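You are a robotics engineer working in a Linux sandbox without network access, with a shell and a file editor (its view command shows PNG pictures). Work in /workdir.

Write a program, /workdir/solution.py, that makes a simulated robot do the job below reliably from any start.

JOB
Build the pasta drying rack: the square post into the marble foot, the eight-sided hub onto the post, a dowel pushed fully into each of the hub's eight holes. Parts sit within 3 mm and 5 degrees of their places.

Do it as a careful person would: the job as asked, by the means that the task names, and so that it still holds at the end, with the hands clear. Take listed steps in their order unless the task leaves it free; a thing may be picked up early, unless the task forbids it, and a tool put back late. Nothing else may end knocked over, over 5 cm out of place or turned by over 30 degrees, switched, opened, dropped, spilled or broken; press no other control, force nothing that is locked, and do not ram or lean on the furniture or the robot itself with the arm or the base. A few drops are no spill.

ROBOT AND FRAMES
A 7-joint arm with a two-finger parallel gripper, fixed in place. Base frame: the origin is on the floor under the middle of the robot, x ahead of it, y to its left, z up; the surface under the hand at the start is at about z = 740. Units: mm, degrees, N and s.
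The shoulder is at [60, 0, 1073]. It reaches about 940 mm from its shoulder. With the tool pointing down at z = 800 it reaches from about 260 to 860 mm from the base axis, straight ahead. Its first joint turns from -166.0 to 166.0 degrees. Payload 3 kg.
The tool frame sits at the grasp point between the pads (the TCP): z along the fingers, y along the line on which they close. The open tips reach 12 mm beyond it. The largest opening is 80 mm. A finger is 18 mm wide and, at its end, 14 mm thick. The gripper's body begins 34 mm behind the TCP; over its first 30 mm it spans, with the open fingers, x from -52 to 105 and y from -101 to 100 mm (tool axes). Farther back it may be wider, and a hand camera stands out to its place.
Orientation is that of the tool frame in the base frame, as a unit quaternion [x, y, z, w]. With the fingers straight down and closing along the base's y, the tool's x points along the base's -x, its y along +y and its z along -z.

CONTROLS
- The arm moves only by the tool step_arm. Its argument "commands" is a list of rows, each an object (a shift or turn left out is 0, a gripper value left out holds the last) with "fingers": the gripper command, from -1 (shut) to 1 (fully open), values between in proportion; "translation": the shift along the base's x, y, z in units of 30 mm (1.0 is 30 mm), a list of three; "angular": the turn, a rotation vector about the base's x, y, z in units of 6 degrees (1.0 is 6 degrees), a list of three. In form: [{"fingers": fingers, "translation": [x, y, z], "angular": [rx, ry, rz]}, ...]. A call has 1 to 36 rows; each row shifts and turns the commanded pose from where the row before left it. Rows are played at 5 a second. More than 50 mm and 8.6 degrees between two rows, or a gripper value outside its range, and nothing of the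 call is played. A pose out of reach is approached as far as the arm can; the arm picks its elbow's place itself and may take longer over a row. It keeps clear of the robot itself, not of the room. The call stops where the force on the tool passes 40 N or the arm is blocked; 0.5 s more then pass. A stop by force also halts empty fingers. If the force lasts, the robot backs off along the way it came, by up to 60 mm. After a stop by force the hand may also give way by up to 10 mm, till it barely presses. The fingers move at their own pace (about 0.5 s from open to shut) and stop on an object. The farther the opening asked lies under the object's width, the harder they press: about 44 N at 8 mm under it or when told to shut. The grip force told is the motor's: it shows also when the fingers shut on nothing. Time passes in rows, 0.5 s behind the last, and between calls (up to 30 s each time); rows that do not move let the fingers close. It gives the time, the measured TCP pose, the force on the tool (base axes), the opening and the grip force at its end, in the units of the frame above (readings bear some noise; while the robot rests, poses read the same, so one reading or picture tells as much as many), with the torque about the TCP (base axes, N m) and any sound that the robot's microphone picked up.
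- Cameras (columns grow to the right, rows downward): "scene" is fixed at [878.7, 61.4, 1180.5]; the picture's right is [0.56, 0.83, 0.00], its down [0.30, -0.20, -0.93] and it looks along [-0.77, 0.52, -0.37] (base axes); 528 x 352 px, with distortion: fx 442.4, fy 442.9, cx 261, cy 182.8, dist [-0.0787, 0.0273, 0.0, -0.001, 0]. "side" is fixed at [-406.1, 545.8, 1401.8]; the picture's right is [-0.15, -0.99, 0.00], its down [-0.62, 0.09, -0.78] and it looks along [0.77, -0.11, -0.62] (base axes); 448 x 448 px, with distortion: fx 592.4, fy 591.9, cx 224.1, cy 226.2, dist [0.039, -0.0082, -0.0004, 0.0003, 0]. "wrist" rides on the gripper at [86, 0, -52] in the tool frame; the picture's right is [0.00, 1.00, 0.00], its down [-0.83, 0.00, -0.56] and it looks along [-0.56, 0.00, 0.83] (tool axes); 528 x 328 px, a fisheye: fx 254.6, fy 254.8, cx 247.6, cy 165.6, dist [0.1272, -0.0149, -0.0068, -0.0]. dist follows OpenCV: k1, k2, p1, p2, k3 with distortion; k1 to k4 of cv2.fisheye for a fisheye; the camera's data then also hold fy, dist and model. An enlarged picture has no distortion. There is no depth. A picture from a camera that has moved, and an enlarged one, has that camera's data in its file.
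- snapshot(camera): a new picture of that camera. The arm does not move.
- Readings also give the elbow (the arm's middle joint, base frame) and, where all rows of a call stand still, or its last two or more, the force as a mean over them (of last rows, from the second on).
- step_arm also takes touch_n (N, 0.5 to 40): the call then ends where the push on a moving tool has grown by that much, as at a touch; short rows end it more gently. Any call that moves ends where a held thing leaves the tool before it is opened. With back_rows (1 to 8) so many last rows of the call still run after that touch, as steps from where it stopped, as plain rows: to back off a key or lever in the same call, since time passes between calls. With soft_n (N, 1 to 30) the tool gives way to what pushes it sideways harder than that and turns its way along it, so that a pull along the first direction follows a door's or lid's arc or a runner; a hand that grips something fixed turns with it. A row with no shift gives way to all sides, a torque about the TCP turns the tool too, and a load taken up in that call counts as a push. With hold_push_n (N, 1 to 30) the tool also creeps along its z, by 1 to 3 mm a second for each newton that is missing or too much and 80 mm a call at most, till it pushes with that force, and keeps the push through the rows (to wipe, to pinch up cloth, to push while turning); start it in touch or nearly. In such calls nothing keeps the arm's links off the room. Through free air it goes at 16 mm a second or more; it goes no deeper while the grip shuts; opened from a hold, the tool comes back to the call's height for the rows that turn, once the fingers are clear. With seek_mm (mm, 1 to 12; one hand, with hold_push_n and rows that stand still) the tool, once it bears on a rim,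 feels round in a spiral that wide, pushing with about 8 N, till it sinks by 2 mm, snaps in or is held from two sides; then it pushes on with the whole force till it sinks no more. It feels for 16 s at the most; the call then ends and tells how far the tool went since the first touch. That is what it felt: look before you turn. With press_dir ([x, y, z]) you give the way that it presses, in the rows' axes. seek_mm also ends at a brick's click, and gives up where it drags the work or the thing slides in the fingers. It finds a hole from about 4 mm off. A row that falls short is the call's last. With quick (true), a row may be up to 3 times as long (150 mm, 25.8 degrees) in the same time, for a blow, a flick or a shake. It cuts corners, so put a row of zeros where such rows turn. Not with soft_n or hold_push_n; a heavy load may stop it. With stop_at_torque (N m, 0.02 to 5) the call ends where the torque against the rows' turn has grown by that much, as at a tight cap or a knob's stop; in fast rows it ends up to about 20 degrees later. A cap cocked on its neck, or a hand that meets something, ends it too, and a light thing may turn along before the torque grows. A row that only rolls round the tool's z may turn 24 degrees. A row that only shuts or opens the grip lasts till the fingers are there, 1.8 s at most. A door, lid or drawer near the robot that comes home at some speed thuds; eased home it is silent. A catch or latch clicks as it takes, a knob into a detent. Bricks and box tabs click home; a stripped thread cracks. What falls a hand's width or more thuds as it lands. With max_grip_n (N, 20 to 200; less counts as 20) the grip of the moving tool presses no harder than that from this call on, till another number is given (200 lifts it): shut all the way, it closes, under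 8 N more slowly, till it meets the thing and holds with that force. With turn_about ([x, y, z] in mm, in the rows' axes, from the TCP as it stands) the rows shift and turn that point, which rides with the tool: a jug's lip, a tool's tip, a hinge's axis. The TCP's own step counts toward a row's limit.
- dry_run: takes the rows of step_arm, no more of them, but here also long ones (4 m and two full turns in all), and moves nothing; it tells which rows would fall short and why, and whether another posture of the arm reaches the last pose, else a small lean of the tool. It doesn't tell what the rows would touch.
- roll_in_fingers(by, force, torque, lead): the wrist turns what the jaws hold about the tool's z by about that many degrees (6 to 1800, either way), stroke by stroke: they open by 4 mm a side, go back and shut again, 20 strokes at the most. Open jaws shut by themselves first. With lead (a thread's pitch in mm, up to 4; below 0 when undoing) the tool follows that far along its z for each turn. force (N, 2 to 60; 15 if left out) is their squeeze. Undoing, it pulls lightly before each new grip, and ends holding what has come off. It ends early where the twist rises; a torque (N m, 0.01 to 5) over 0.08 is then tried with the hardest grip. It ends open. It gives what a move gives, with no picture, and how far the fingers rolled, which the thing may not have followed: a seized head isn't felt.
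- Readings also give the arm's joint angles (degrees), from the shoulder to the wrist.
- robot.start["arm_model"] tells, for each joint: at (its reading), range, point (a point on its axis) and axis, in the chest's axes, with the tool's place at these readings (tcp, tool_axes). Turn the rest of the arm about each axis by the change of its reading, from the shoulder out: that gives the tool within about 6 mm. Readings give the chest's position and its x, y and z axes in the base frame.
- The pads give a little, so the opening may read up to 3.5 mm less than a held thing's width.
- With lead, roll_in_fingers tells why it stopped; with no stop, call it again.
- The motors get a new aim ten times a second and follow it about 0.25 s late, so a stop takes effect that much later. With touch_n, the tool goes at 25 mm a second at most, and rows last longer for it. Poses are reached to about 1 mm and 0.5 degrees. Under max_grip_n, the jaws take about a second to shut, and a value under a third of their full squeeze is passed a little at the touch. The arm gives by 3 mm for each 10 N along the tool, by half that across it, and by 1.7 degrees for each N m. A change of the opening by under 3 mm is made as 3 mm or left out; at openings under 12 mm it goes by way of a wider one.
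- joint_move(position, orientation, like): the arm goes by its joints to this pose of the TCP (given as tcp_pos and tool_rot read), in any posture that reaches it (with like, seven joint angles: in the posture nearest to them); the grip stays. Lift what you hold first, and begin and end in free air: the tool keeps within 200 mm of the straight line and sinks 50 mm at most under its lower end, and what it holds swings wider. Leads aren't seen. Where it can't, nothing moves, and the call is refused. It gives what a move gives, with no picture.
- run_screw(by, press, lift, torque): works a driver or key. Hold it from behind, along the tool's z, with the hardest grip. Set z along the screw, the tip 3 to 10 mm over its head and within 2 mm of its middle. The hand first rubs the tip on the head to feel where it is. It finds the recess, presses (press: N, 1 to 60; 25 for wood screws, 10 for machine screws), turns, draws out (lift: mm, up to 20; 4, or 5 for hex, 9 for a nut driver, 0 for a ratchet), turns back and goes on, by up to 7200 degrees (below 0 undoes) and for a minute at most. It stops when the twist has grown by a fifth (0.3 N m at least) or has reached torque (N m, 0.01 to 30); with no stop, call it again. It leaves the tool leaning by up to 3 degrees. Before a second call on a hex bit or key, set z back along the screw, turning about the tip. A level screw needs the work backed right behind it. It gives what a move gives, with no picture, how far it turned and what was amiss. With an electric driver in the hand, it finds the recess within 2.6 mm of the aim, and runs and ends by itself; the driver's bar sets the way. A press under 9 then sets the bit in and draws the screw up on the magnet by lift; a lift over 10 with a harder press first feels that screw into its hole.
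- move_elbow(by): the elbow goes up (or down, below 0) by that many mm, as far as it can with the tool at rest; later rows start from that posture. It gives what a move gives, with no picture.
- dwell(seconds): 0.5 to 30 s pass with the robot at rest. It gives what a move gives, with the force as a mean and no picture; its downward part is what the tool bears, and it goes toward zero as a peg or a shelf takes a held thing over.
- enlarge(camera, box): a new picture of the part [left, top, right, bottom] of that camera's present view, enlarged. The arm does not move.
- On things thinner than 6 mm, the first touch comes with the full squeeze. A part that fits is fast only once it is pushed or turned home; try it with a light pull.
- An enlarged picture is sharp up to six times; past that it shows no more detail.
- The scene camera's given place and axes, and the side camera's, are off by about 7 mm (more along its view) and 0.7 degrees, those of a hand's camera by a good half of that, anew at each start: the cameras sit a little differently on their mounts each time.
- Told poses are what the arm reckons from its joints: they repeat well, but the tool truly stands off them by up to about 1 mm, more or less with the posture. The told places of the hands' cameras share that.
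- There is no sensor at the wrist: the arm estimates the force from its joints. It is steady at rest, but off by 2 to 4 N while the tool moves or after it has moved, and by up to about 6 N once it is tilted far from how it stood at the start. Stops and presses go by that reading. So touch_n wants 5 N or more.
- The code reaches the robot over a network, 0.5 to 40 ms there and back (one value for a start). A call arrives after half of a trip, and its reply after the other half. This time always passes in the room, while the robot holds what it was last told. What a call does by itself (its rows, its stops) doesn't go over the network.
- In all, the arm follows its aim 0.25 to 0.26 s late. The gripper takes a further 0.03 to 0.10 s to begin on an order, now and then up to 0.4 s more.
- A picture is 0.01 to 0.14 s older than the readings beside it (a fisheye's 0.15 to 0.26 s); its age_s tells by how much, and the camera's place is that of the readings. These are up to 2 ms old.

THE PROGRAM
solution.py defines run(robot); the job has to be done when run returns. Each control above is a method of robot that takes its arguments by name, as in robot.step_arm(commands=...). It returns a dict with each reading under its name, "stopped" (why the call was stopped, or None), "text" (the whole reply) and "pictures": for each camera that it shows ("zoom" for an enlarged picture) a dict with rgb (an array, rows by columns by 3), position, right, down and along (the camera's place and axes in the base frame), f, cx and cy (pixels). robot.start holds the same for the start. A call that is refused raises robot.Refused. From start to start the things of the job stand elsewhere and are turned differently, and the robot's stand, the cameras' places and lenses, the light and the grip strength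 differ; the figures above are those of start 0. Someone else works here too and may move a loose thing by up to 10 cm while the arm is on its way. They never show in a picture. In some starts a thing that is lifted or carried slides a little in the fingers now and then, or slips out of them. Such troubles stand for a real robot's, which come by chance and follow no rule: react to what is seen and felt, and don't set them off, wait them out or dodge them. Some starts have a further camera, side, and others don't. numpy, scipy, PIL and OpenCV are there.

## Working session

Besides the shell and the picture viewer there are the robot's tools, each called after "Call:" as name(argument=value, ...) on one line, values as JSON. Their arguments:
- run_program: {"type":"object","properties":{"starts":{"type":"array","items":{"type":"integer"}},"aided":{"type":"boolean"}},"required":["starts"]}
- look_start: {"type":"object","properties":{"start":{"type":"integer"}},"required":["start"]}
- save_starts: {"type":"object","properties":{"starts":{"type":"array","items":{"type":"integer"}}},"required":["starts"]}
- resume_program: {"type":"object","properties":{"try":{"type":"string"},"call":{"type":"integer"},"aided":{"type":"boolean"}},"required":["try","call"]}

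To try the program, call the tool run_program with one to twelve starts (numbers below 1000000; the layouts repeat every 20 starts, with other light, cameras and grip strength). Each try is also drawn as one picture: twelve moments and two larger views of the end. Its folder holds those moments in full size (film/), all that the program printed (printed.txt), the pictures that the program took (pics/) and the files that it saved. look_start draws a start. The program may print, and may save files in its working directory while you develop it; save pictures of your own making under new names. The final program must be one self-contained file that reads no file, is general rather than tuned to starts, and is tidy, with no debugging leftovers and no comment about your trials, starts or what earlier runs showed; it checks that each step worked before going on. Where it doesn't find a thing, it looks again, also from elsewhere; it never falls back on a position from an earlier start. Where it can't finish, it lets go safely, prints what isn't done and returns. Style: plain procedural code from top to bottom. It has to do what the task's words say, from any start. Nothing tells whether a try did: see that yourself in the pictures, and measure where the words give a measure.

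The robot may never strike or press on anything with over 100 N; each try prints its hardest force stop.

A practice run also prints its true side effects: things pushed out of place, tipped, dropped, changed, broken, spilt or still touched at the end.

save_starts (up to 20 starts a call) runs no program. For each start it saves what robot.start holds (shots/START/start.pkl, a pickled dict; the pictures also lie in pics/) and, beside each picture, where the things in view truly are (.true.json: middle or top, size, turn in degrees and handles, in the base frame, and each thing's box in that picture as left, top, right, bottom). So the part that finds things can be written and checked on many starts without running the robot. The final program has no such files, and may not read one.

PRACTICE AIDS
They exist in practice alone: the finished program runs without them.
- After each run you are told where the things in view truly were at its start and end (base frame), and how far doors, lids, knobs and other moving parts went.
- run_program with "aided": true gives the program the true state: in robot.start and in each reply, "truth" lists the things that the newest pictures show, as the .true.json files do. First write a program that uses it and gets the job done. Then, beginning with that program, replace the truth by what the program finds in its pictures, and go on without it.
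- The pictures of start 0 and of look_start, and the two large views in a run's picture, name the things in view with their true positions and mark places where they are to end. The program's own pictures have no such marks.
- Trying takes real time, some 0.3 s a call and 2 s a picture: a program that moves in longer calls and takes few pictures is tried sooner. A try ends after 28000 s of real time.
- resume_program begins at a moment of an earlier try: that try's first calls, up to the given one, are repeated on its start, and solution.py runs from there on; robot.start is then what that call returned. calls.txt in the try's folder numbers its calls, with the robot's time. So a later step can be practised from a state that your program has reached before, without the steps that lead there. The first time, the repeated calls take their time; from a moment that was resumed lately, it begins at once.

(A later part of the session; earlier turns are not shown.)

```bash
cd /workdir; ls; wc -l src/*; cat src/10_head.py src/20_arm.py
```

```text
__pycache__
base.py
dbg.py
drops_028.txt
drops_off.txt
ed.py
exp1.py
exp2.py
exp3.py
exp4.py
exp5.py
exp6.py
exp7.py
exp8.py
exp9.py
expj.py
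feas.py
geo1.py
hand.py
lg.sh
lib.py
mk.sh
mont.py
off.py
old
pics
rect.py
runs
shots
solution.py
src
start0
t1.py
t10.py
t11.py
t12.py
t13.py
t14.py
t15.py
t16.py
t17.py
t18.py
t19.py
t2.py
t20.py
t21.py
t22.py
t23.py
t24.py
t25.py
t26.py
t27.py
t28.py
t29.py
t3.py
t4.py
t5.py
t6.py
t7.py
t8.py
t9.py
tab.py
tdet.py
tmp
  183 src/10_head.py
  238 src/20_arm.py
  412 src/30_vision.py
  164 src/35_room.py
  165 src/40_find.py
  143 src/45_grip.py
  130 src/50_post.py
   97 src/60_hub.py
  265 src/70_dowels.py
  107 src/80_run.py
 1904 total
"""Builds the pasta drying rack: the post into the foot, the hub onto the post, eight dowels into the hub.

The hand camera finds every part and measures it by fitting its edges. Poses are 4 x 4 matrices in the
base frame; lengths are in mm and angles in degrees.
"""
from contextlib import suppress
from copy import copy
from itertools import product
from types import SimpleNamespace

import cv2
import numpy as np
from scipy.optimize import least_squares
from scipy.spatial.transform import Rotation

X, Y, Z = np.eye(3)
TABLE = 740.0

# The parts. Foot and hub have their origin in the middle of their underside; post and dowel have it in
# their middle and lie along their z.
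FOOT_RADIUS, MARBLE_TOP, COLLAR_TOP = 80.0, 30.0, 55.0
COLLAR_HALF, SOCKET_HALF, SOCKET_DEPTH = 21.0, 12.2, 49.0
POST_HALF, POST_LENGTH = 12.0, 240.0
HUB_HALF, HUB_UNDERSIDE, HUB_TOP, HUB_SOCKET = 40.0, 28.0, 52.0, 28.0
HOLE_HEIGHT, HOLE_RADIUS, HOLE_DEPTH = 40.0, 6.15, 22.0
KNOB_RADIUS, KNOB_TOP = 13.0, 78.0
DOWEL_RADIUS, DOWEL_LENGTH, DOWEL_ON_REST = 6.0, 160.0, 18.0
POST_TOP = COLLAR_TOP - SOCKET_DEPTH + POST_LENGTH
HUB_ON_POST = POST_TOP - HUB_SOCKET

# The arm: from shoulder to wrist when stretched, and where the wrist lies from the TCP.
ARM_LENGTH, WRIST_BEHIND, WRIST_ASIDE = 719.4, 207.2, 88.0

# The hand as boxes in the tool frame, each by two corners, and one finger from its pad's face.
HAND = np.array([[[-20, -97, -44], [20, 97, -34]], [[-24, -103, -80], [24, 103, -42]],
                 [[-31, -92, -107], [31, 92, -70]], [[-88, -46, -150], [88, 46, -107]],
                 [[-53, -17, -84], [-30, 17, -46]], [[20, -10, -107], [85, 10, -62]],
                 [[75, -14, -84], [99, 14, -48]], [[99, -14, -78], [111, 14, -56]]], float)
FINGER = np.array([[[-9, 0, -10], [9, 14, 12]], [[-10, 9, -22], [10, 20, -6]], [[-11, 13, -35], [11, 27, -22]]], float)

# With the TCP this high above the table, the hand swings clear over the finished rack.
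FREE_HEIGHT = 400.0

# With the foot farther than this from the shoulder, the hub's far holes are out of reach.
FOOT_REACH = 738.0


class Trouble(Exception):
    """A step that can't be finished."""


class NoWay(Trouble):
    """A place that the arm can't get to."""


# ---------------------------------------------------------------- geometry

def unit(v):
    v = np.asarray(v, float)
    return v / np.maximum(np.linalg.norm(v, axis=-1, keepdims=True), 1e-12)


def level(v):
    """The level direction of a vector."""
    return unit([v[0], v[1], 0.0])


def heading(angle):
    return np.array([np.cos(np.radians(angle)), np.sin(np.radians(angle)), 0.0])


def azimuth(v):
    return np.degrees(np.arctan2(v[1], v[0]))


def wrap(angle, period=360.0):
    return (angle + period / 2) % period - period / 2


def angle_between(a, b):
    return np.degrees(np.arccos(np.clip(unit(a) @ unit(b), -1, 1)))


def turn(rotvec):
    return Rotation.from_rotvec(np.array(rotvec, float), degrees=True).as_matrix()


def rotvec(R):
    return Rotation.from_matrix(R).as_rotvec(degrees=True)


def axes(z, x):
    """The rotation with this z axis, and an x axis as near to the given one as can be."""
    z = unit(z)
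    x = unit(x - z * (x @ z))
    return np.column_stack([x, np.cross(z, x), z])


def pose(p=(0, 0, 0), R=None):
    T = np.eye(4)
    T[:3, 3] = p
    if R is not None:
        T[:3, :3] = R
    return T


def upright(p, yaw):
    return pose(p, turn(Z * yaw))


def inverse(T):
    return pose(-T[:3, :3].T @ T[:3, 3], T[:3, :3].T)


def place(T, points):
    return np.asarray(points, float) @ T[:3, :3].T + T[:3, 3]


def shifted(T, d):
    return pose(T[:3, 3] + d, T[:3, :3])


def turned(T, by, about):
    R = turn(by)
    return pose(about + R @ (T[:3, 3] - about), R @ T[:3, :3])


def difference(A, B):
    """The shift and the turn that lead from pose A to pose B."""
    return B[:3, 3] - A[:3, 3], rotvec(B[:3, :3] @ A[:3, :3].T)


def blend(A, B, t):
    d, w = difference(A, B)
    return pose(A[:3, 3] + t * d, turn(t * w) @ A[:3, :3])


def distance_to_segment(points, a, b):
    t = np.clip((points - a) @ (b - a) / max((b - a) @ (b - a), 1e-9), 0, 1)
    return np.linalg.norm(points - a - t[..., None] * (b - a), axis=-1)


def ends(T, length):
    return place(T, [-Z * length / 2, Z * length / 2])


def apart(A, B):
    return np.linalg.norm(A[:3, 3] - B[:3, 3])


def ends_apart(A, B, length=DOWEL_LENGTH):
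    """How far the ends of a bar at pose A lie from those at pose B, whichever way round."""
    return min(np.linalg.norm(ends(A, length) - ends(B, length)[::way], axis=1).max() for way in (1, -1))


def backed(T, distance):
    return T @ pose(-Z * distance)


def in_socket(foot, quarter=0):
    """The pose of the post standing in the foot; its z points down."""
    return foot @ pose(Z * (POST_TOP - POST_LENGTH / 2), axes(-Z, heading(90 * quarter)))


def on_post(post, quarter=0):
    """The pose of the hub sitting on the standing post."""
    return upright(ends(post, POST_LENGTH)[0] - Z * HUB_SOCKET, azimuth(post[:3, 0]) + 90 * quarter)


def in_hole(hub, hole, depth=HOLE_DEPTH, roll=0.0):
    """The pose of a dowel that is so deep in this hole; its z points outward, and its x up but for the roll."""
    out = heading(45 * hole)
    return hub @ pose(Z * HOLE_HEIGHT + out * (HUB_HALF - depth + DOWEL_LENGTH / 2), axes(out, Z) @ turn(Z * roll))


def mouth_of(hub, hole):
    return place(hub, Z * HOLE_HEIGHT + heading(45 * hole) * HUB_HALF)


def depth_in(hub, hole, dowel):
    return HUB_HALF - place(inverse(hub) @ dowel, -Z * DOWEL_LENGTH / 2) @ heading(45 * hole)


# ---------------------------------------------------------------- the arm's joints

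def chain(arm, joints):
    """The tool's pose at these joint angles, with a point on each joint's axis and that axis."""
    T, points, directions = np.eye(4), [], []
    for point, axis, change in zip(arm.points, arm.axes, np.radians(joints - arm.zero)):
        points.append(T[:3, :3] @ point + T[:3, 3])
        directions.append(T[:3, :3] @ axis)
        R = cv2.Rodrigues(axis * change)[0]
        T = T @ pose(point - R @ point, R)
    return T @ arm.tool, np.array(points), np.array(directions)


def toward_robot(arm, T):
    return level(arm.points[0] - T[:3, 3])


def distance_out(arm, T):
    return np.linalg.norm((T[:3, 3] - arm.points[0])[:2])


def stretch_left(arm, T):
    """By how much the arm could still be stretched at this pose."""
    to_shoulder = arm.points[0] - place(T, -Z * WRIST_BEHIND)
    along = to_shoulder @ T[:3, 2]
    return ARM_LENGTH - np.hypot(np.linalg.norm(to_shoulder - along * T[:3, 2]) - WRIST_ASIDE, along)


def joint_room(arm, joints):
    return np.minimum(joints - arm.range[:, 0], arm.range[:, 1] - joints).min()


def solve(arm, T, seed):
    """Joint angles near the seed that reach the pose with the elbow up, or None."""
    if stretch_left(arm, T) < 0:
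        return None
    joints = np.array(seed, float)
    low, high = arm.range[:, 0] + 3, arm.range[:, 1] - 3
    low[3] = max(low[3], 28)
    for count in range(40):
        now, points, directions = chain(arm, joints)
        d, w = difference(now, T)
        if count > 5 and np.linalg.norm(d) < 0.5 and np.linalg.norm(w) < 0.2:
            return joints
        J = np.vstack([np.cross(directions, now[:3, 3] - points).T / 300, directions.T])
        wish = np.maximum(low + 15 - joints, 0) - np.maximum(joints - high + 15, 0)
        wish[2] -= 0.2 * joints[2]
        free = np.ones(7)
        for _ in range(2):
            pinv = (J * free).T @ np.linalg.inv(J * free @ J.T + 3e-4 * np.eye(6))
            step = pinv @ np.r_[np.degrees(d / 300), w] + (count < 5) * (np.eye(7) - pinv @ J) @ (wish * free)
            free = free * ((joints > low) | (step > 0)) * ((joints < high) | (step < 0))
        joints = np.clip(joints + step * min(1, 20 / max(abs(step).max(), 1e-9)), low, high)
    return None


def postures(arm, T):
    """The different postures that reach the pose."""
    side = azimuth(place(T, -Z * WRIST_BEHIND) - arm.points[0])
    found = []
    for wrist in (0,) if T[2, 2] < -0.6 else (0, 75, -75, 135, -135):
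        seed = np.array([side, 20, 0, 100, wrist, 55, 0.0])
        now = chain(arm, seed)[0]
        aligned = turn(unit(np.cross(now[:3, 2], T[:3, 2])) * angle_between(now[:3, 2], T[:3, 2])) @ now[:3, 0]
        for roll in -azimuth(T[:3, :3].T @ aligned) + np.array([0, -360, 360]):
            if arm.range[6, 0] - 45 < roll < arm.range[6, 1] + 45:
                joints = solve(arm, T, np.r_[seed[:6], roll])
                if joints is not None and all(abs(joints - other).max() > 25 for other in found):
                    found.append(joints)
    return found


# ---------------------------------------------------------------- moving

def connect(robot):
    """All that the program keeps in mind about the robot."""
    start, model = robot.start, robot.start["arm_model"]
    chest = pose(start["chest position"], np.array(start["chest axes"]).T)
    arm = SimpleNamespace(
        robot=robot, zero=np.array(model["at"]), range=np.array(model["range"]),
        points=place(chest, model["point"]), axes=unit(np.array(model["axis"]) @ chest[:3, :3].T),
        tool=chest @ pose(model["tcp"], axes(model["tool_axes"][2], np.array(model["tool_axes"][0]))),
        lens=make_view(start["pictures"]["wrist"]), mount_error=np.eye(4), calibrated=False, load=None)
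    note(arm, start)
    arm.aim = arm.tcp
    arm.mount = inverse(arm.tcp) @ arm.lens.told
    return arm


def note(arm, reply):
    """Takes in a call's readings. Gives why the call was stopped, or None."""
    arm.tcp = pose(reply["tcp_pos"], Rotation.from_quat(reply["tool_rot"]).as_matrix())
    arm.joints = np.array(reply["joint angles"])
    arm.force = np.array(reply.get("mean force") or reply["wrist_force"])
    arm.opening = reply["opening"]
    if reply.get("stopped"):
        arm.aim = arm.tcp
    if arm.load and arm.opening < arm.load.part.width - 5:
        lost, arm.load, arm.aim = arm.load, None, arm.tcp
        raise Trouble(f"the {lost.part.name} slipped out of the fingers")
    return reply.get("stopped")


def straight(A, B, step=40.0):
    d, w = difference(A, B)
    count = int(max(1, np.ceil(np.linalg.norm(d) / step), np.ceil(np.linalg.norm(w) / min(8.0, step / 2))))
    return [blend(A, B, (i + 1) / count) for i in range(count)]


def glide(arm, T, step=30.0, **options):
    """Moves straight to the pose, by step mm a row, and comes to rest. Gives why it was stopped, or None."""
    path = straight(arm.aim, T, step) + [T, T]
    for first in range(0, len(path), 36):
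        rows = []
        for P in path[first:first + 36]:
            d, w = difference(arm.aim, P)
            rows.append({"translation": (d / 30).round(7).tolist(), "angular": (w / 6).round(7).tolist()})
            arm.aim = P
        stopped = note(arm, arm.robot.step_arm(commands=rows, **options))
        if stopped:
            return stopped
    return None


def move(arm, T, step=30.0, **options):
    """Glides through free air, and checks that the hand gets there."""
    stopped = glide(arm, T, step, **options)
    if stopped:
        raise Trouble(f"the hand was stopped on its way ({stopped})")
    if apart(arm.tcp, T) > 8:
        arm.aim = arm.tcp
        raise NoWay("the hand didn't get where it should")


def steer(arm, wanted, step=3.0):
    """Goes through poses that lie close together, taking half of the miss at each off on the way to the next."""
    was = arm.aim
    for T in wanted:
        move(arm, T @ inverse(was) @ blend(arm.aim, was @ inverse(arm.tcp) @ arm.aim, 0.5), step)
        was = T


def jump(arm, T, joints, halvings=2):
    """Goes by the joints to a pose in free air; if that is refused, by way of the posture halfway there."""
    try:
        reply = arm.robot.joint_move(
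            position=T[:3, 3].tolist(), orientation=Rotation.from_matrix(T[:3, :3]).as_quat().tolist(),
            like=joints.tolist())
    except arm.robot.Refused as refusal:
        if not halvings:
            raise NoWay(f"the arm can't swing there ({refusal})")
        halfway = (arm.joints + joints) / 2
        via = chain(arm, halfway)[0]
        jump(arm, shifted(via, Z * max(T[2, 3] - via[2, 3], 0)), halfway, halvings - 1)
        return jump(arm, T, joints, halvings - 1)
    stopped = note(arm, reply)
    arm.aim = arm.tcp
    if stopped:
        raise Trouble(f"the arm was stopped on its way ({stopped})")


def press_down(arm, force, rows, goal=None):
    """Presses down with the force (N) for so many rows. In the first two the hand turns and shifts to the goal."""
    d, w = difference(arm.tcp, arm.tcp if goal is None else goal)
    half = {"translation": (d * [1, 1, 0] / 60).tolist(), "angular": (w / 12).tolist()}
    note(arm, arm.robot.step_arm(commands=[half] * 2 + [{}] * (rows - 2), hold_push_n=float(np.clip(force, 1, 30)),
                                 press_dir=[0, 0, -1]))
    arm.aim = arm.tcp


def ease_off(arm, free):
    """Raises the hand's aim till the upward force is back near the free one (N)."""
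    for _ in range(8):
        if arm.force[2] - free < 3:
            break
        glide(arm, shifted(arm.aim, Z * np.clip(0.3 * (arm.force[2] - free), 1.5, 6)), 3)
    arm.aim = arm.tcp


def set_fingers(arm, opening):
    held, arm.load = arm.load, None
    note(arm, arm.robot.step_arm(commands=[{"fingers": opening / 40 - 1}, {}, {}]))
    if held:
        arm.aim = arm.tcp


# ---------------------------------------------------------------- the hand camera

def finger_boxes(opening):
    finger = FINGER + Y * opening / 2
    return np.sort(np.concatenate([finger, finger * [1, -1, 1]]), axis=1)


def from_hand(arm, view, tcp):
    """The view as the camera has it with the hand at this pose, past the fingers and what they hold."""
    view = copy(view)
    view.tcp, view.camera = tcp, tcp @ arm.mount @ arm.mount_error
    view.boxes = finger_boxes(arm.opening) + [[-1, 0, -1], [1, 0, 1]]
    if arm.load:
        view.beads = beads_at(arm.load.part, tcp @ arm.load.held) + [0, 0, 0, 1.5]
    return view


def hand_view(arm, picture):
    view = make_view(picture)
    return from_hand(arm, view, view.told @ inverse(arm.mount))


def wide_view(arm):
    return hand_view(arm, arm.robot.snapshot(camera="wrist")["pictures"]["wrist"])


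def close_view(arm, points, border):
    """An enlarged picture of these points with a border (mm) round them, or None if they are out of view."""
    lens = from_hand(arm, arm.lens, arm.tcp)
    pixels = project(lens, points)
    pad = border * lens.focal[0] / np.linalg.norm(points - lens.camera[:3, 3], axis=1)[:, None]
    wide = np.linalg.norm((pixels - lens.centre) / lens.focal, axis=1) < 0.95
    if not (wide & in_picture(lens, pixels, 0)).any():
        return None
    low, high = (pixels - pad)[wide].min(0), (pixels + pad)[wide].max(0)
    middle, half = (low + high) / 2, np.maximum((high - low) / 2, 20)
    box = np.r_[np.maximum(middle - half, 0), np.minimum(middle + half, lens.size)]
    picture = arm.robot.enlarge(camera="wrist", box=[int(round(b)) for b in box])["pictures"]["zoom"]
    return hand_view(arm, picture)


def looking_at(arm, spot, R, distance, raised=0.0):
    """The pose with rotation R at which the camera has the spot before it, so many degrees above its axis."""
    ray = R @ arm.mount[:3, :3] @ turn(X * raised) @ Z
    return pose(spot - ray * distance - R @ arm.mount[:3, 3], R)


def hanging(camera_side, tilt=0.0, roll=0.0):
    """The hand pointing down with its camera on the given side; tilt turns the fingers away from the camera."""
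    return axes(-Z, heading(camera_side)) @ turn(-Y * tilt) @ turn(X * roll)
```

```bash
cd /workdir; cat src/30_vision.py src/35_room.py
```

```text
# ---------------------------------------------------------------- pictures

def make_view(picture):
    """A picture with its camera's data."""
    told = pose(picture["position"], np.column_stack([picture["right"], picture["down"], picture["along"]]))
    rgb = picture["rgb"].astype(np.float32)
    return SimpleNamespace(
        told=told, camera=told, rgb=rgb, smooth=cv2.GaussianBlur(rgb, (0, 0), 0.9),
        focal=np.array([picture["f"], picture.get("fy", picture["f"])]),
        centre=np.array([picture["cx"], picture["cy"]]), size=np.array(rgb.shape[1::-1]),
        model=picture.get("model"), dist=picture.get("dist"), tcp=told, boxes=[], beads=np.zeros((0, 4)))


def screened(view, beads):
    """The view, with these beads known to stand in the way."""
    if view is not None:
        view.beads = np.vstack([view.beads, beads])
    return view


def project(view, points):
    c = (np.asarray(points, float) - view.camera[:3, 3]) @ view.camera[:3, :3]
    if view.model == "fisheye":
        k = view.dist
        r = np.maximum(np.linalg.norm(c[..., :2], axis=-1, keepdims=True), 1e-9)
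        t = np.minimum(np.arctan2(r, c[..., 2:]), 1.45)
        flat = c[..., :2] / r * t * (1 + t ** 2 * (k[0] + t ** 2 * (k[1] + t ** 2 * (k[2] + t ** 2 * k[3]))))
    else:
        flat = c[..., :2] / np.maximum(c[..., 2:], 1e-3)
    return flat * view.focal + view.centre


def in_picture(view, pixels, margin=3):
    return ((pixels > margin) & (pixels < view.size - 1 - margin)).all(-1)


def sample(image, pixels):
    pixels = np.clip(pixels, -1e4, 1e4).astype(np.float32)
    return cv2.remap(image, pixels[..., 0], pixels[..., 1], cv2.INTER_LINEAR, borderMode=cv2.BORDER_REPLICATE)


def past_beads(eye, points, beads):
    """Which points the eye sees past the beads."""
    length = np.linalg.norm(points - eye, axis=1, keepdims=True)
    middles = beads[:, :3] - eye
    along = (points - eye) / length @ middles.T
    return ~(((middles ** 2).sum(1) - along ** 2 < beads[:, 3] ** 2) & (along > 0) & (along < length)).any(1)


def unblocked(view, points):
    """Which points the camera sees past the fingers and what they hold."""
    free = past_beads(view.camera[:3, 3], points, view.beads)
    eye = place(inverse(view.tcp), view.camera[:3, 3])
    rays = place(inverse(view.tcp), points) - eye
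    for box in view.boxes:
        shares = (box - eye)[:, None] / np.where(abs(rays) < 1e-9, 1e-9, rays)
        free &= shares.min(0).max(1) > np.minimum(shares.max(0).min(1), 1)
    return free


# ---------------------------------------------------------------- the parts' edges

def line_edge(a, b, count):
    points = np.linspace(a, b, count + 2)[1:-1]
    return points, np.tile(unit(np.subtract(b, a)), (count, 1))


def polygon_edge(sides, half, z, count):
    """Points, tangents and outward normals of a level regular polygon."""
    normals = np.repeat([heading(360 * i / sides) for i in range(sides)], count, 0)
    tangents = np.cross(Z, normals)
    along = np.tile(np.linspace(-0.8, 0.8, count), sides)[:, None] * half * np.tan(np.pi / sides)
    return normals * half + tangents * along + Z * z, tangents, normals


def circle_edge(middle, u, v, radius, count):
    a = np.arange(count)[:, None] * 2 * np.pi / count
    normals = np.cos(a) * u + np.sin(a) * v
    return middle + radius * normals, np.cos(a) * v - np.sin(a) * u, normals


def facing(eye, edge):
    """The cosine under which the eye sees the face at each point of an edge."""
    return (unit(eye - edge[0]) * edge[2]).sum(1)


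def pick(edge, chosen):
    return edge[0][chosen], edge[1][chosen]


def join(edges):
    return np.vstack([e[0] for e in edges]), np.vstack([e[1] for e in edges])


def foot_edges(eye):
    top = polygon_edge(4, COLLAR_HALF - 0.25, COLLAR_TOP, 10)
    base = polygon_edge(4, COLLAR_HALF - 0.25, MARBLE_TOP, 5)
    rim = circle_edge(Z * (MARBLE_TOP - 1.0), X, Y, FOOT_RADIUS - 0.6, 48)
    return join([polygon_edge(4, SOCKET_HALF, COLLAR_TOP, 14), pick(top, facing(eye, top) < -0.05),
                 pick(base, facing(eye, base) > 0.15), pick(rim, facing(eye, rim) < -0.2)])


def hub_edges(eye):
    top = polygon_edge(8, HUB_HALF - 0.1, HUB_TOP - 0.1, 10)
    under = polygon_edge(8, HUB_HALF - 0.1, HUB_UNDERSIDE + 0.3, 6)
    knob = np.array([[0, 0, z, KNOB_RADIUS + 3] for z in (HUB_TOP + 2, HUB_TOP + 10, KNOB_TOP - 8)])
    side = facing(eye, top)
    edges = [pick(top, ((side < -0.03) | (side > 0.25)) & past_beads(eye, top[0], knob)),
             pick(under, facing(eye, under) > 0.15), circle_edge(Z * KNOB_TOP, X, Y, KNOB_RADIUS - 3.0, 20)]
    for k in range(8):
        out = heading(45 * k)
        middle = out * HUB_HALF + Z * HOLE_HEIGHT
        if unit(eye - middle) @ out > 0.3:
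            edges.append(circle_edge(middle, np.cross(Z, out), Z, HOLE_RADIUS, 14))
    return join(edges)


def collar_edges(eye):
    """The outline of the square collar under the hub, as far as it shows beneath the octagon."""
    bottom = polygon_edge(4, COLLAR_HALF, 0.0, 14)
    edges = [pick(bottom, facing(eye, bottom) > 0.1)]
    for k in range(4):
        if (eye @ heading(90 * k) > COLLAR_HALF) != (eye @ heading(90 * k + 90) > COLLAR_HALF):
            corner = heading(90 * k + 45) * COLLAR_HALF * np.sqrt(2)
            edges.append(line_edge(corner, corner + Z * HUB_UNDERSIDE, 14))
    points, tangents = join(edges)
    crossing = points + (eye - points) * (HUB_UNDERSIDE - points[:, 2:]) / (eye[2] - points[:, 2:])
    return pick((points, tangents), np.linalg.norm(crossing[:, :2], axis=1) > 1.1 * HUB_HALF)


def post_edges(eye):
    """The outline of the post, whose edges are rounded."""
    half = np.array([POST_HALF, POST_HALF, POST_LENGTH / 2])
    edges = []
    for i, j, k, count, rounding in ((0, 1, 2, 80, 1.2), (0, 2, 1, 12, 3.0), (1, 2, 0, 12, 3.0)):
        for si, sj in ((1, 1), (1, -1), (-1, 1), (-1, -1)):
            if (si * eye[i] > half[i]) != (sj * eye[j] > half[j]):
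                corner = np.zeros(3)
                corner[[i, j]] = si * (half[i] - rounding), sj * (half[j] - rounding)
                along = np.eye(3)[k]
                out = unit(np.cross(along, eye - corner))
                corner = corner + out * rounding * np.sign(out @ corner)
                edges.append(line_edge(corner - along * (half[k] - 2), corner + along * (half[k] - 2), count))
    return join(edges)


def lying_post_edges(eye):
    """The post with its x up. Its side lies in shadow, so the top face's edge shows better than the lower one."""
    edge = post_edges(eye)
    lower = (edge[0][:, 0] < 0) & (abs(edge[1][:, 2]) > 0.5)
    if not lower.any():
        return edge
    upper, half = np.array([1, np.sign(eye[1]), 0]) * (POST_HALF - 0.5), Z * (POST_LENGTH / 2 - 2)
    kept = (abs(eye[1]) > 0.3 * eye[0]) & (np.arange(len(lower)) % 2 == 0)
    return join([line_edge(upper - half, upper + half, 80), pick(edge, ~lower | kept)])


def stand_edges(eye):
    """The foot's edges that show past the post standing in it, and the lower part of that post."""
    post = in_socket(np.eye(4))
    points, tangents = post_edges(place(inverse(post), eye))
    sides, foot = (place(post, points), tangents @ post[:3, :3].T), foot_edges(eye)
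    return join([pick(foot, past_beads(eye, foot[0], beads_at(POST, post))),
                 pick(sides, abs(sides[0][:, 2] - COLLAR_TOP - 35) < 30)])


def dowel_edges(eye):
    """The outline of a dowel, whose ends are chamfered."""
    chamfer = 1.5
    half = DOWEL_LENGTH / 2
    toward, across = level(eye), np.cross(Z, level(eye))
    lean = min(DOWEL_RADIUS / np.hypot(eye[0], eye[1]), 0.9)
    edges = []
    for s in (1, -1):
        side = DOWEL_RADIUS * (lean * toward + s * np.sqrt(1 - lean ** 2) * across)
        edges.append(line_edge(side - Z * (half - 2), side + Z * (half - 2), 80))
        height = s * eye[2] - half
        inset = 0 if abs(height) < np.hypot(eye[0], eye[1]) else chamfer
        rim = circle_edge(Z * s * (half - inset), toward, across, DOWEL_RADIUS - chamfer + inset, 40)
        edges.append(pick(rim, rim[2] @ toward * np.sign(height) < -0.3))
    return join(edges)


def spoke_edges(eye):
    """The outline of a dowel as far as it stands out of the hub."""
    edge = dowel_edges(eye)
    return pick(edge, edge[0][:, 2] > 2 * HOLE_DEPTH - DOWEL_LENGTH / 2)


def end_edges(model):
    """Of a bar's edges, those that run across it."""
    def edges(eye):
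        edge = model(eye)
        return pick(edge, abs(edge[1][:, 2]) < 0.5)
    return edges


# ---------------------------------------------------------------- fitting edges

def expected_edges(view, model, T):
    """The model's edge points that the view should show: in the base frame, in pixels, and their normals."""
    eye = view.camera[:3, 3]
    points, tangents = model(place(inverse(T), eye))
    points, tangents = place(T, points), tangents @ T[:3, :3].T
    pixels = project(view, points)
    shown = in_picture(view, pixels) & unblocked(view, points)
    normals = unit(project(view, points + 0.1 * tangents) - pixels)[:, ::-1] * [1, -1]
    return points[shown], pixels[shown], normals[shown]


def match_edges(view, model, T, reach):
    """Looks for the strongest edge within reach (mm) of each expected edge point."""
    points, pixels, normals = expected_edges(view, model, T)
    if len(points) == 0:
        return None
    scale = view.focal[0] / np.linalg.norm(points - view.camera[:3, 3], axis=1)
    span = np.maximum(reach * scale, 2.0)[:, None]
    steps = np.arange(-np.ceil(span.max()) - 1, np.ceil(span.max()) + 1.1, 0.5)
    line = pixels[:, None] + normals[:, None] * steps[:, None]
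    sideways = (normals[:, ::-1] * [1, -1])[:, None]
    profile = sum(sample(view.smooth, line + k * sideways) for k in (-1.5, 0, 1.5)) / 3
    slope = np.linalg.norm(profile[:, 2:] - profile[:, :-2], axis=2)
    steps = steps[1:-1]
    peaks = (slope[:, 1:-1] >= slope[:, :-2]) & (slope[:, 1:-1] > slope[:, 2:]) & (abs(steps[1:-1]) <= span)
    weight = np.sqrt(slope[:, 1:-1]) * peaks * np.exp(-0.5 * (steps[1:-1] / span) ** 2)
    best = weight.argmax(1) + 1
    a, b, c = (slope[np.arange(len(points)), best + k] for k in (-1, 0, 1))
    offset = steps[best] + 0.5 * np.clip(0.5 * (a - c) / np.minimum(a - 2 * b + c, -1e-6), -1, 1)
    found = (weight.max(1) > 0) & (b > 3.0)
    return SimpleNamespace(view=view, points=points, normals=normals, scale=scale, offset=offset, found=found,
                           pixels=pixels + offset[:, None] * normals)


def fit(views, model, start, shift_sd, turn_sd, reaches=(3.0, 2.0, 1.2, 0.7, 0.5), pivot=(0, 0, 0)):
    """The pose near start at which the model's edges lie on the pictures' edges, and the share that do.

    shift_sd and turn_sd tell how far it may differ from start along and about the part's own axes.
    """
    sd = np.r_[np.broadcast_to(shift_sd, 3), np.broadcast_to(turn_sd, 3)].astype(float)
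    pivot = np.array(pivot, float)

    def moved(x):
        return start @ pose(x[:3] + pivot, turn(x[3:])) @ pose(-pivot)

    x = np.zeros(6)
    for reach in reaches:
        matches = [m for m in (match_edges(v, model, moved(x), reach) for v in views) if m]
        if sum(m.found.sum() for m in matches) < 12:
            return start, 0.0
        local = [place(inverse(moved(x)), m.points[m.found]) for m in matches]
        noise = np.concatenate([np.maximum(0.35, 0.2 * reach * m.scale[m.found]) for m in matches])

        def misses(x):
            T = moved(x)
            return np.concatenate([((project(m.view, place(T, p)) - m.pixels[m.found]) * m.normals[m.found]).sum(1)
                                   for m, p in zip(matches, local)]) / noise

        for _ in range(4):
            r = misses(x)
            J = np.column_stack([(misses(x + 0.01 * e) - r) / 0.01 for e in np.eye(6)])
            w = 0.1 / (1 + (r / 2) ** 2) ** 2
            x = x - np.linalg.solve(J.T @ (J * w[:, None]) + np.diag(sd ** -2), J.T @ (w * r) + x / sd ** 2)
    return moved(x), agreement(views, model, moved(x), 0.3 * len(views))


def agreement(views, model, T, tolerance=0.3, fewest=30):
    """The share of the expected edge points that have an edge within the tolerance (mm, or 0.7 pixels)."""
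    matches = [m for m in (match_edges(v, model, T, 3 * tolerance) for v in views) if m]
    hits = sum((m.found & (abs(m.offset) < np.maximum(0.7, tolerance * m.scale))).sum() for m in matches)
    return hits / max(sum(len(m.points) for m in matches), fewest)


def level_grid(reach, step):
    ticks = np.arange(-reach, reach + 0.1, step)
    return np.array([(a, b, 0) for a in ticks for b in ticks])


def edge_field(view, T, step):
    """Which way and how much the picture's colour changes, blurred to suit a search round T by steps (mm)."""
    blur = max(0.9, 0.6 * step * view.focal[0] / apart(T, view.camera))
    soft = cv2.GaussianBlur(np.sqrt(view.rgb + 10), (0, 0), blur)
    dx, dy = (cv2.Sobel(soft, -1, *d, scale=blur / 8) for d in ((1, 0), (0, 1)))
    return np.dstack([(dx * dx).sum(2), (dx * dy).sum(2), (dy * dy).sum(2)])


def edge_scores(view, field, points, normals, shifts):
    """For each shift of the points, how clearly the picture has edges there with these normals (0 to 1)."""
    if len(points) < 4:
        return np.zeros(len(shifts))
    pixels = project(view, points + shifts[:, None])
    g, (nx, ny) = sample(field, pixels), normals.T
    across = g[..., 0] * nx ** 2 + 2 * g[..., 1] * nx * ny + g[..., 2] * ny ** 2
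    total = g[..., 0] + g[..., 2] + 1e-9
    clear = (across / total) ** 4 * np.sqrt(total / (total + 0.3)) * in_picture(view, pixels, 1)
    return clear.sum(1) / max(len(points), 15)


def best_shift(view, model, guesses, shifts, step):
    """Tries each guessed pose with each shift. Gives the one whose edges match the picture best."""
    field = edge_field(view, guesses[0], step)
    best, best_score = guesses[0], 0.0
    for T in guesses:
        points, _, normals = expected_edges(view, model, T)
        scores = edge_scores(view, field, points[::2], normals[::2], shifts)
        if scores.max() > best_score:
            best, best_score = shifted(T, shifts[scores.argmax()]), scores.max()
    return best


def slide_to_ends(views, part, T, slides):
    """Slides a bar along its length to where its ends show best and its sides stop."""
    along = T[:3, 2]
    shifts, scores = slides[:, None] * along, -0.1 * abs(slides) / abs(slides).max()
    for view in views:
        field = edge_field(view, T, 1.0)
        points, _, normals = expected_edges(view, end_edges(part.edges), T)
        scores = scores + edge_scores(view, field, points, normals, shifts)
        points, _, normals = expected_edges(view, part.edges, T)
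        z = (points - T[:3, 3]) @ along
        last = abs(abs(z) - part.length / 2 + 11) < 8
        beyond = points[last] + np.sign(z[last, None]) * along * 22
        scores = scores + 0.5 * (edge_scores(view, field, points[last], normals[last], shifts)
                                 - edge_scores(view, field, beyond, normals[last], shifts))
    return shifted(T, shifts[scores.argmax()])


def roughness(view, part, T):
    """The share of a bar's length on which its colour changes in steps, unlike smooth wood's."""
    points = np.linspace(*ends(T, part.length - 16), int(part.length / 2))
    points = points + unit(view.camera[:3, 3] - points) * part.width / 2
    pixels = project(view, points)
    shown = in_picture(view, pixels) & unblocked(view, points)
    shade = np.log(sample(view.smooth, pixels[None])[0].mean(1) + 15)
    steps = abs(np.diff(shade))[shown[1:] & shown[:-1]]
    return (steps > 0.1).sum() / max(len(steps), 10)


# ---------------------------------------------------------------- spotting parts

MAP_STEP = 2.0


def top_map(view, middle, radius, z):
    """The picture laid onto the level plane at height z: its colours, where they are known, and the points."""
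    ticks = np.arange(-radius, radius + 0.1, MAP_STEP)
    gx, gy = np.meshgrid(middle[0] + ticks, middle[1] + ticks)
    points = np.dstack([gx, gy, np.full_like(gx, z)])
    pixels = project(view, points)
    known = in_picture(view, pixels, 1)
    known[known] = unblocked(view, points[known])
    return sample(view.smooth, pixels), known, points


def strongest(score, count, spacing):
    """The cells of the highest separate peaks."""
    score = score.astype(np.float32)
    cells = []
    for _ in range(count):
        row, column = np.unravel_index(score.argmax(), score.shape)
        if score[row, column] <= 0:
            break
        cells.append((row, column))
        cv2.circle(score, (int(column), int(row)), int(spacing / MAP_STEP), 0, -1)
    return cells


def find_blocks(view, part, middle, radius, floor):
    """Poses of the brown blobs that look like the foot or the hub, the likeliest first."""
    size, height, period = (HUB_HALF, HUB_TOP, 45) if part is HUB else (COLLAR_HALF, 45.0, 90)
    colours, known, points = top_map(view, middle, radius, floor + height)
    red, green, blue = np.log(colours + 12).transpose(2, 0, 1)
    brown = (np.clip(np.minimum(red - green, 2 * (green - blue)), 0, 0.45) * known).astype(np.float32)
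    blobs = (cv2.GaussianBlur(brown, (0, 0), 0.6 * size / MAP_STEP)
             - cv2.GaussianBlur(brown, (0, 0), 1.5 * size / MAP_STEP))
    found = []
    for cell in strongest(blobs - 0.03, 5, 60):
        guesses = [upright(np.r_[points[cell][:2], floor], yaw) for yaw in np.arange(0, period, 7.5)]
        T = best_shift(view, part.edges, guesses, level_grid(15, 2.5), 2.5)
        found.append(fit([view], part.edges, T, (10, 10, 6), (0.5, 0.5, 8)))
    return [T for T, quality in sorted(found, key=lambda item: -item[1]) if quality > 0.45]


def find_bars(view, middle, radius, z, length, width, count):
    """Poses of level, light wooden bars of about this size, the clearest first."""
    colours, known, points = top_map(view, middle, radius, z)
    if known.sum() < 100:
        return []
    wood = ((colours[..., 0] - colours[..., 2]) / np.median(colours[known].mean(1))).astype(np.float32)
    side = wood.shape[0]
    flank, cells = int(round((0.75 * width + 5) / MAP_STEP)), int(length / MAP_STEP) | 1
    best, best_angle = np.zeros_like(wood), np.zeros_like(wood)
    for angle in np.arange(0, 180, 2.5):
        M = cv2.getRotationMatrix2D(((side - 1) / 2, (side - 1) / 2), angle, 1)
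        valid = cv2.warpAffine(known.astype(np.float32), M, (side, side))
        patch = cv2.blur(cv2.warpAffine(wood, M, (side, side)), (3, max(1, int(width / 4)) | 1))
        ridge = patch - np.maximum(np.roll(patch, flank, 0), np.roll(patch, -flank, 0))
        ridge = valid * np.tanh(np.maximum(ridge, 0) / 0.25)
        beyond = cv2.blur(ridge, (7, 1))
        beyond = np.roll(beyond, cells // 2 + 5, 1) + np.roll(beyond, -(cells // 2 + 5), 1)
        score = cv2.blur(ridge, (cells, 1), borderType=cv2.BORDER_CONSTANT) - 0.2 * beyond
        score = cv2.warpAffine(score, M, (side, side), flags=cv2.INTER_LINEAR | cv2.WARP_INVERSE_MAP)
        best_angle[score > best] = angle
        best = np.maximum(best, score)
    bars = []
    while len(bars) < count and best.max() > 0.4:
        cell = np.unravel_index(best.argmax(), best.shape)
        bars.append(pose(points[cell], axes(heading(best_angle[cell]), Z)))
        parallel = abs(wrap(best_angle - best_angle[cell], 180)) < 20
        best[(distance_to_segment(points, *ends(bars[-1], 1.3 * length)) < width) & parallel] = 0
    return bars


# ---------------------------------------------------------------- keeping clear

def bead_ring(count, radius, z, size, first=0.0):
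    return [[*(heading(first + 360 * i / count) * radius + Z * z), size] for i in range(count)]


def bead_row(length, size, count):
    return [[0, 0, z, size] for z in np.linspace(size - length / 2, length / 2 - size, count)]


# Each part with its edges, how far a fit may shift and turn it as it lies, the share of its edges that must be
# seen, the beads (middle and radius) that stand for its body, and the fingers' opening on it and round it.
FOOT = SimpleNamespace(
    name="foot", edges=foot_edges, shift_sd=(5, 5, 3), turn_sd=(0.3, 0.3, 5), least=0.72,
    beads=np.array(bead_ring(40, 75, 24.5, 6) + bead_ring(12, 50, 14, 16) + bead_ring(4, 21, 49, 8, 45)))
STAND = SimpleNamespace(
    name="foot with the post", edges=stand_edges, shift_sd=(5, 5, 3), turn_sd=(0.3, 0.3, 5), least=0.62,
    beads=FOOT.beads)
POST = SimpleNamespace(
    name="post", edges=lying_post_edges, shift_sd=(1, 5, 5), turn_sd=(3, 0.3, 0.5), least=0.62,
    beads=np.array(bead_row(POST_LENGTH + 12, 16, 28)), length=POST_LENGTH, width=2 * POST_HALF, opening=40.0)
HUB = SimpleNamespace(
    name="hub", edges=hub_edges, shift_sd=(5, 5, 3), turn_sd=(1, 1, 4), least=0.68,
    beads=np.array(bead_ring(16, 31, 40, 13) + bead_ring(4, 18, 9, 12, 45) + bead_ring(8, 9, 74, 4)
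                   + [[0, 0, 22, 26], [0, 0, 52, 14], [0, 0, 64, 14]]), width=2 * KNOB_RADIUS, opening=46.0)
DOWEL = SimpleNamespace(
    name="dowel", edges=dowel_edges, shift_sd=(3, 4, 4), turn_sd=(3, 0.5, 0.01), least=0.72,
    beads=np.array(bead_row(DOWEL_LENGTH + 4, DOWEL_RADIUS, 32)), length=DOWEL_LENGTH, width=2 * DOWEL_RADIUS,
    opening=20.0)
SPOKE = SimpleNamespace(edges=spoke_edges, length=DOWEL_LENGTH)


def beads_at(part, T):
    return np.column_stack([place(T, part.beads[:, :3]), part.beads[:, 3]])


def beads_of(things):
    return np.vstack([[[0, 0, 0, 0]]] + [beads_at(part, T) for part, T in things])


def spokes(scene):
    """The dowels in the hub."""
    return [(DOWEL, scene.hub @ T) for T in scene.filled.values()]


def obstacles(scene, but=None):
    """The beads of all known things, but for any that has the given pose."""
    things = [(FOOT, scene.foot), (POST, scene.post), (HUB, scene.hub)] + [(DOWEL, T) for T in scene.loose]
    return beads_of([(part, T) for part, T in things + spokes(scene)
                     if T is not None and (but is None or apart(T, but) > 1)])


def hand_clearance(T, opening, load, beads, table):
    """The least distance from the hand, and what it holds, to the beads and the table."""
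    boxes = np.concatenate([HAND + [[-2], [2]], finger_boxes(opening)])
    local = place(inverse(T), beads[:, :3])[:, None]
    outside = np.linalg.norm(np.maximum(np.maximum(boxes[:, 0] - local, local - boxes[:, 1]), 0), axis=2)
    gap = min((outside - beads[:, 3:]).min(), (boxes * T[2, :3]).min(1).sum(1).min() + T[2, 3] - table)
    if load:
        held = beads_at(load.part, T @ load.held)
        gap = min(gap, (np.linalg.norm(held[:, None, :3] - beads[:, :3], axis=2) - held[:, 3:] - beads[:, 3]).min())
    return gap


def arm_clearance(arm, joints, beads, table):
    """The least distance from the wrist and the forearm to the beads, or to small things on the table."""
    T, points, directions = chain(arm, joints)
    elbow, wrist, forearm, bulge = points[3], points[5], directions[4], points[5] + 82 * directions[5]
    links = [(place(T, -Z * 140), place(T, -Z * 225), 58), (place(T, -Z * WRIST_BEHIND), wrist, 62),
             (wrist, bulge, 66), (bulge, wrist - 210 * forearm, 58), (wrist - 200 * forearm, elbow, 70)]
    return min(min((distance_to_segment(beads[:, :3], a, b) - beads[:, 3]).min(), min(a[2], b[2]) - table - 30) - size
               for a, b, size in links)


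def rehearse(arm, scene, path, joints, opening, load, but=None):
    """Follows the path in thought. Gives the least clearance on it and the joint angles at its end."""
    beads, least = obstacles(scene, but), np.inf
    for T in path:
        joints = solve(arm, T, joints)
        if joints is None or abs(joints[2]) > 50:
            return -np.inf, None
        least = min(least, hand_clearance(T, opening, load, beads, scene.table),
                    arm_clearance(arm, joints, beads, scene.table) - 4)
    return least, joints


def best_posture(arm, scene, path, opening, load=None, but=None):
    """The joint angles from which the path is best followed, or None, and their merit (up to about 30)."""
    best, best_merit = None, -np.inf
    stretch = min(stretch_left(arm, T) for T in path)
    for joints in postures(arm, path[0]) if stretch > 1 else []:
        gap, last = rehearse(arm, scene, path, joints, opening, load, but)
        if gap > 0:
            room = min(joint_room(arm, joints), joint_room(arm, last), stretch)
            merit = min(room, 20) - 0.3 * abs(joints[2]) + 0.3 * min(gap, 30)
            if merit > best_merit:
                best, best_merit = joints, merit
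    return best, best_merit


def way_up(arm, scene, T, joints, opening, load, inward=None):
    """The corners of a way from the pose up into the free air, the joint angles there, and its clearance.

    Nothing is known of what stands beyond the parts, so from far out the way leads toward the robot. What the
    hand holds is first lifted steeply, clear of the things on the table, and the hub and the dowels keep away
    from the table's edge. On the way the last joint turns away from its stop.
    """
    small = load is not None and load.part is not POST
    roll = np.clip(joints[6], *(arm.range[6] + [28, -35])) - joints[6]
    drift = np.clip(distance_out(arm, T) - (620 if small else 520), 0, 200)
    drift = drift * (toward_robot(arm, T) if inward is None else inward)
    away = np.zeros(3) if scene.foot is None else level(T[:3, 3] - scene.foot[:3, 3])
    height = max(scene.table + FREE_HEIGHT - T[2, 3], 0)
    best = [], None, -np.inf
    for aside in (0, 40, 80, 120):
        for climb, share in ((100, 0 if small else 0.3),) * bool(load) + ((80, 1), (20, 1), (120, 1), (height, 0)):
            corner = shifted(T, share * drift + aside * away + Z * min(climb, height))
            corner = corner @ upright((0, 0, 0), roll * share * np.linalg.norm(drift) / 200)
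            top = shifted(T, drift + aside * away + Z * height) @ upright((0, 0, 0), roll)
            gap, last = rehearse(arm, scene, straight(T, corner, 25) + straight(corner, top, 25), joints, opening, load)
            if gap > best[2] + 2:
                best = [corner, top], last, gap
            if gap > 10:
                return best
    return best


def rise(arm, scene, inward=None):
    """Takes the hand up into the free air, feeling its way where there is little room."""
    corners, _, gap = way_up(arm, scene, arm.aim, arm.joints, arm.opening, arm.load, inward)
    for T in corners or [shifted(arm.aim, Z * max(scene.table + FREE_HEIGHT - arm.aim[2, 3], 0))]:
        if apart(T, arm.aim) > 1:
            move(arm, T, 30 if gap > 5 else 5, **({} if gap > 5 else {"touch_n": 10}))


def travel(arm, scene, T, joints, inward=None):
    """Takes the hand to the pose: straight if it is near and the way is clear, else over everything."""
    if apart(arm.aim, T) < 220 and np.linalg.norm(difference(arm.aim, T)[1]) < 75:
        gap, last = rehearse(arm, scene, straight(arm.aim, T, 25), arm.joints, arm.opening, arm.load)
        if gap > 10 and abs(last - joints).max() < 25:
            return move(arm, T)
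    corners, high_joints, gap = way_up(arm, scene, T, joints, arm.opening, arm.load, inward)
    if gap < 0:
        raise NoWay("there is no clear way")
    rise(arm, scene)
    jump(arm, corners[1], high_joints)
    if apart(corners[0], arm.aim) > 5:
        move(arm, corners[0])
    move(arm, T, 20)


def visit(arm, scene, choices):
    """Takes the hand to the first of these poses that it can reach with room to spare. Tells whether it did."""
    for T in choices:
        if apart(T, arm.aim) < 5 and np.linalg.norm(difference(arm.aim, T)[1]) < 3:
            return True
        joints, merit = best_posture(arm, scene, [T], arm.opening, arm.load)
        if merit > 15 and way_up(arm, scene, T, joints, arm.opening, arm.load)[2] > 8:
            with suppress(NoWay):
                travel(arm, scene, T, joints)
                return True
    return False
```

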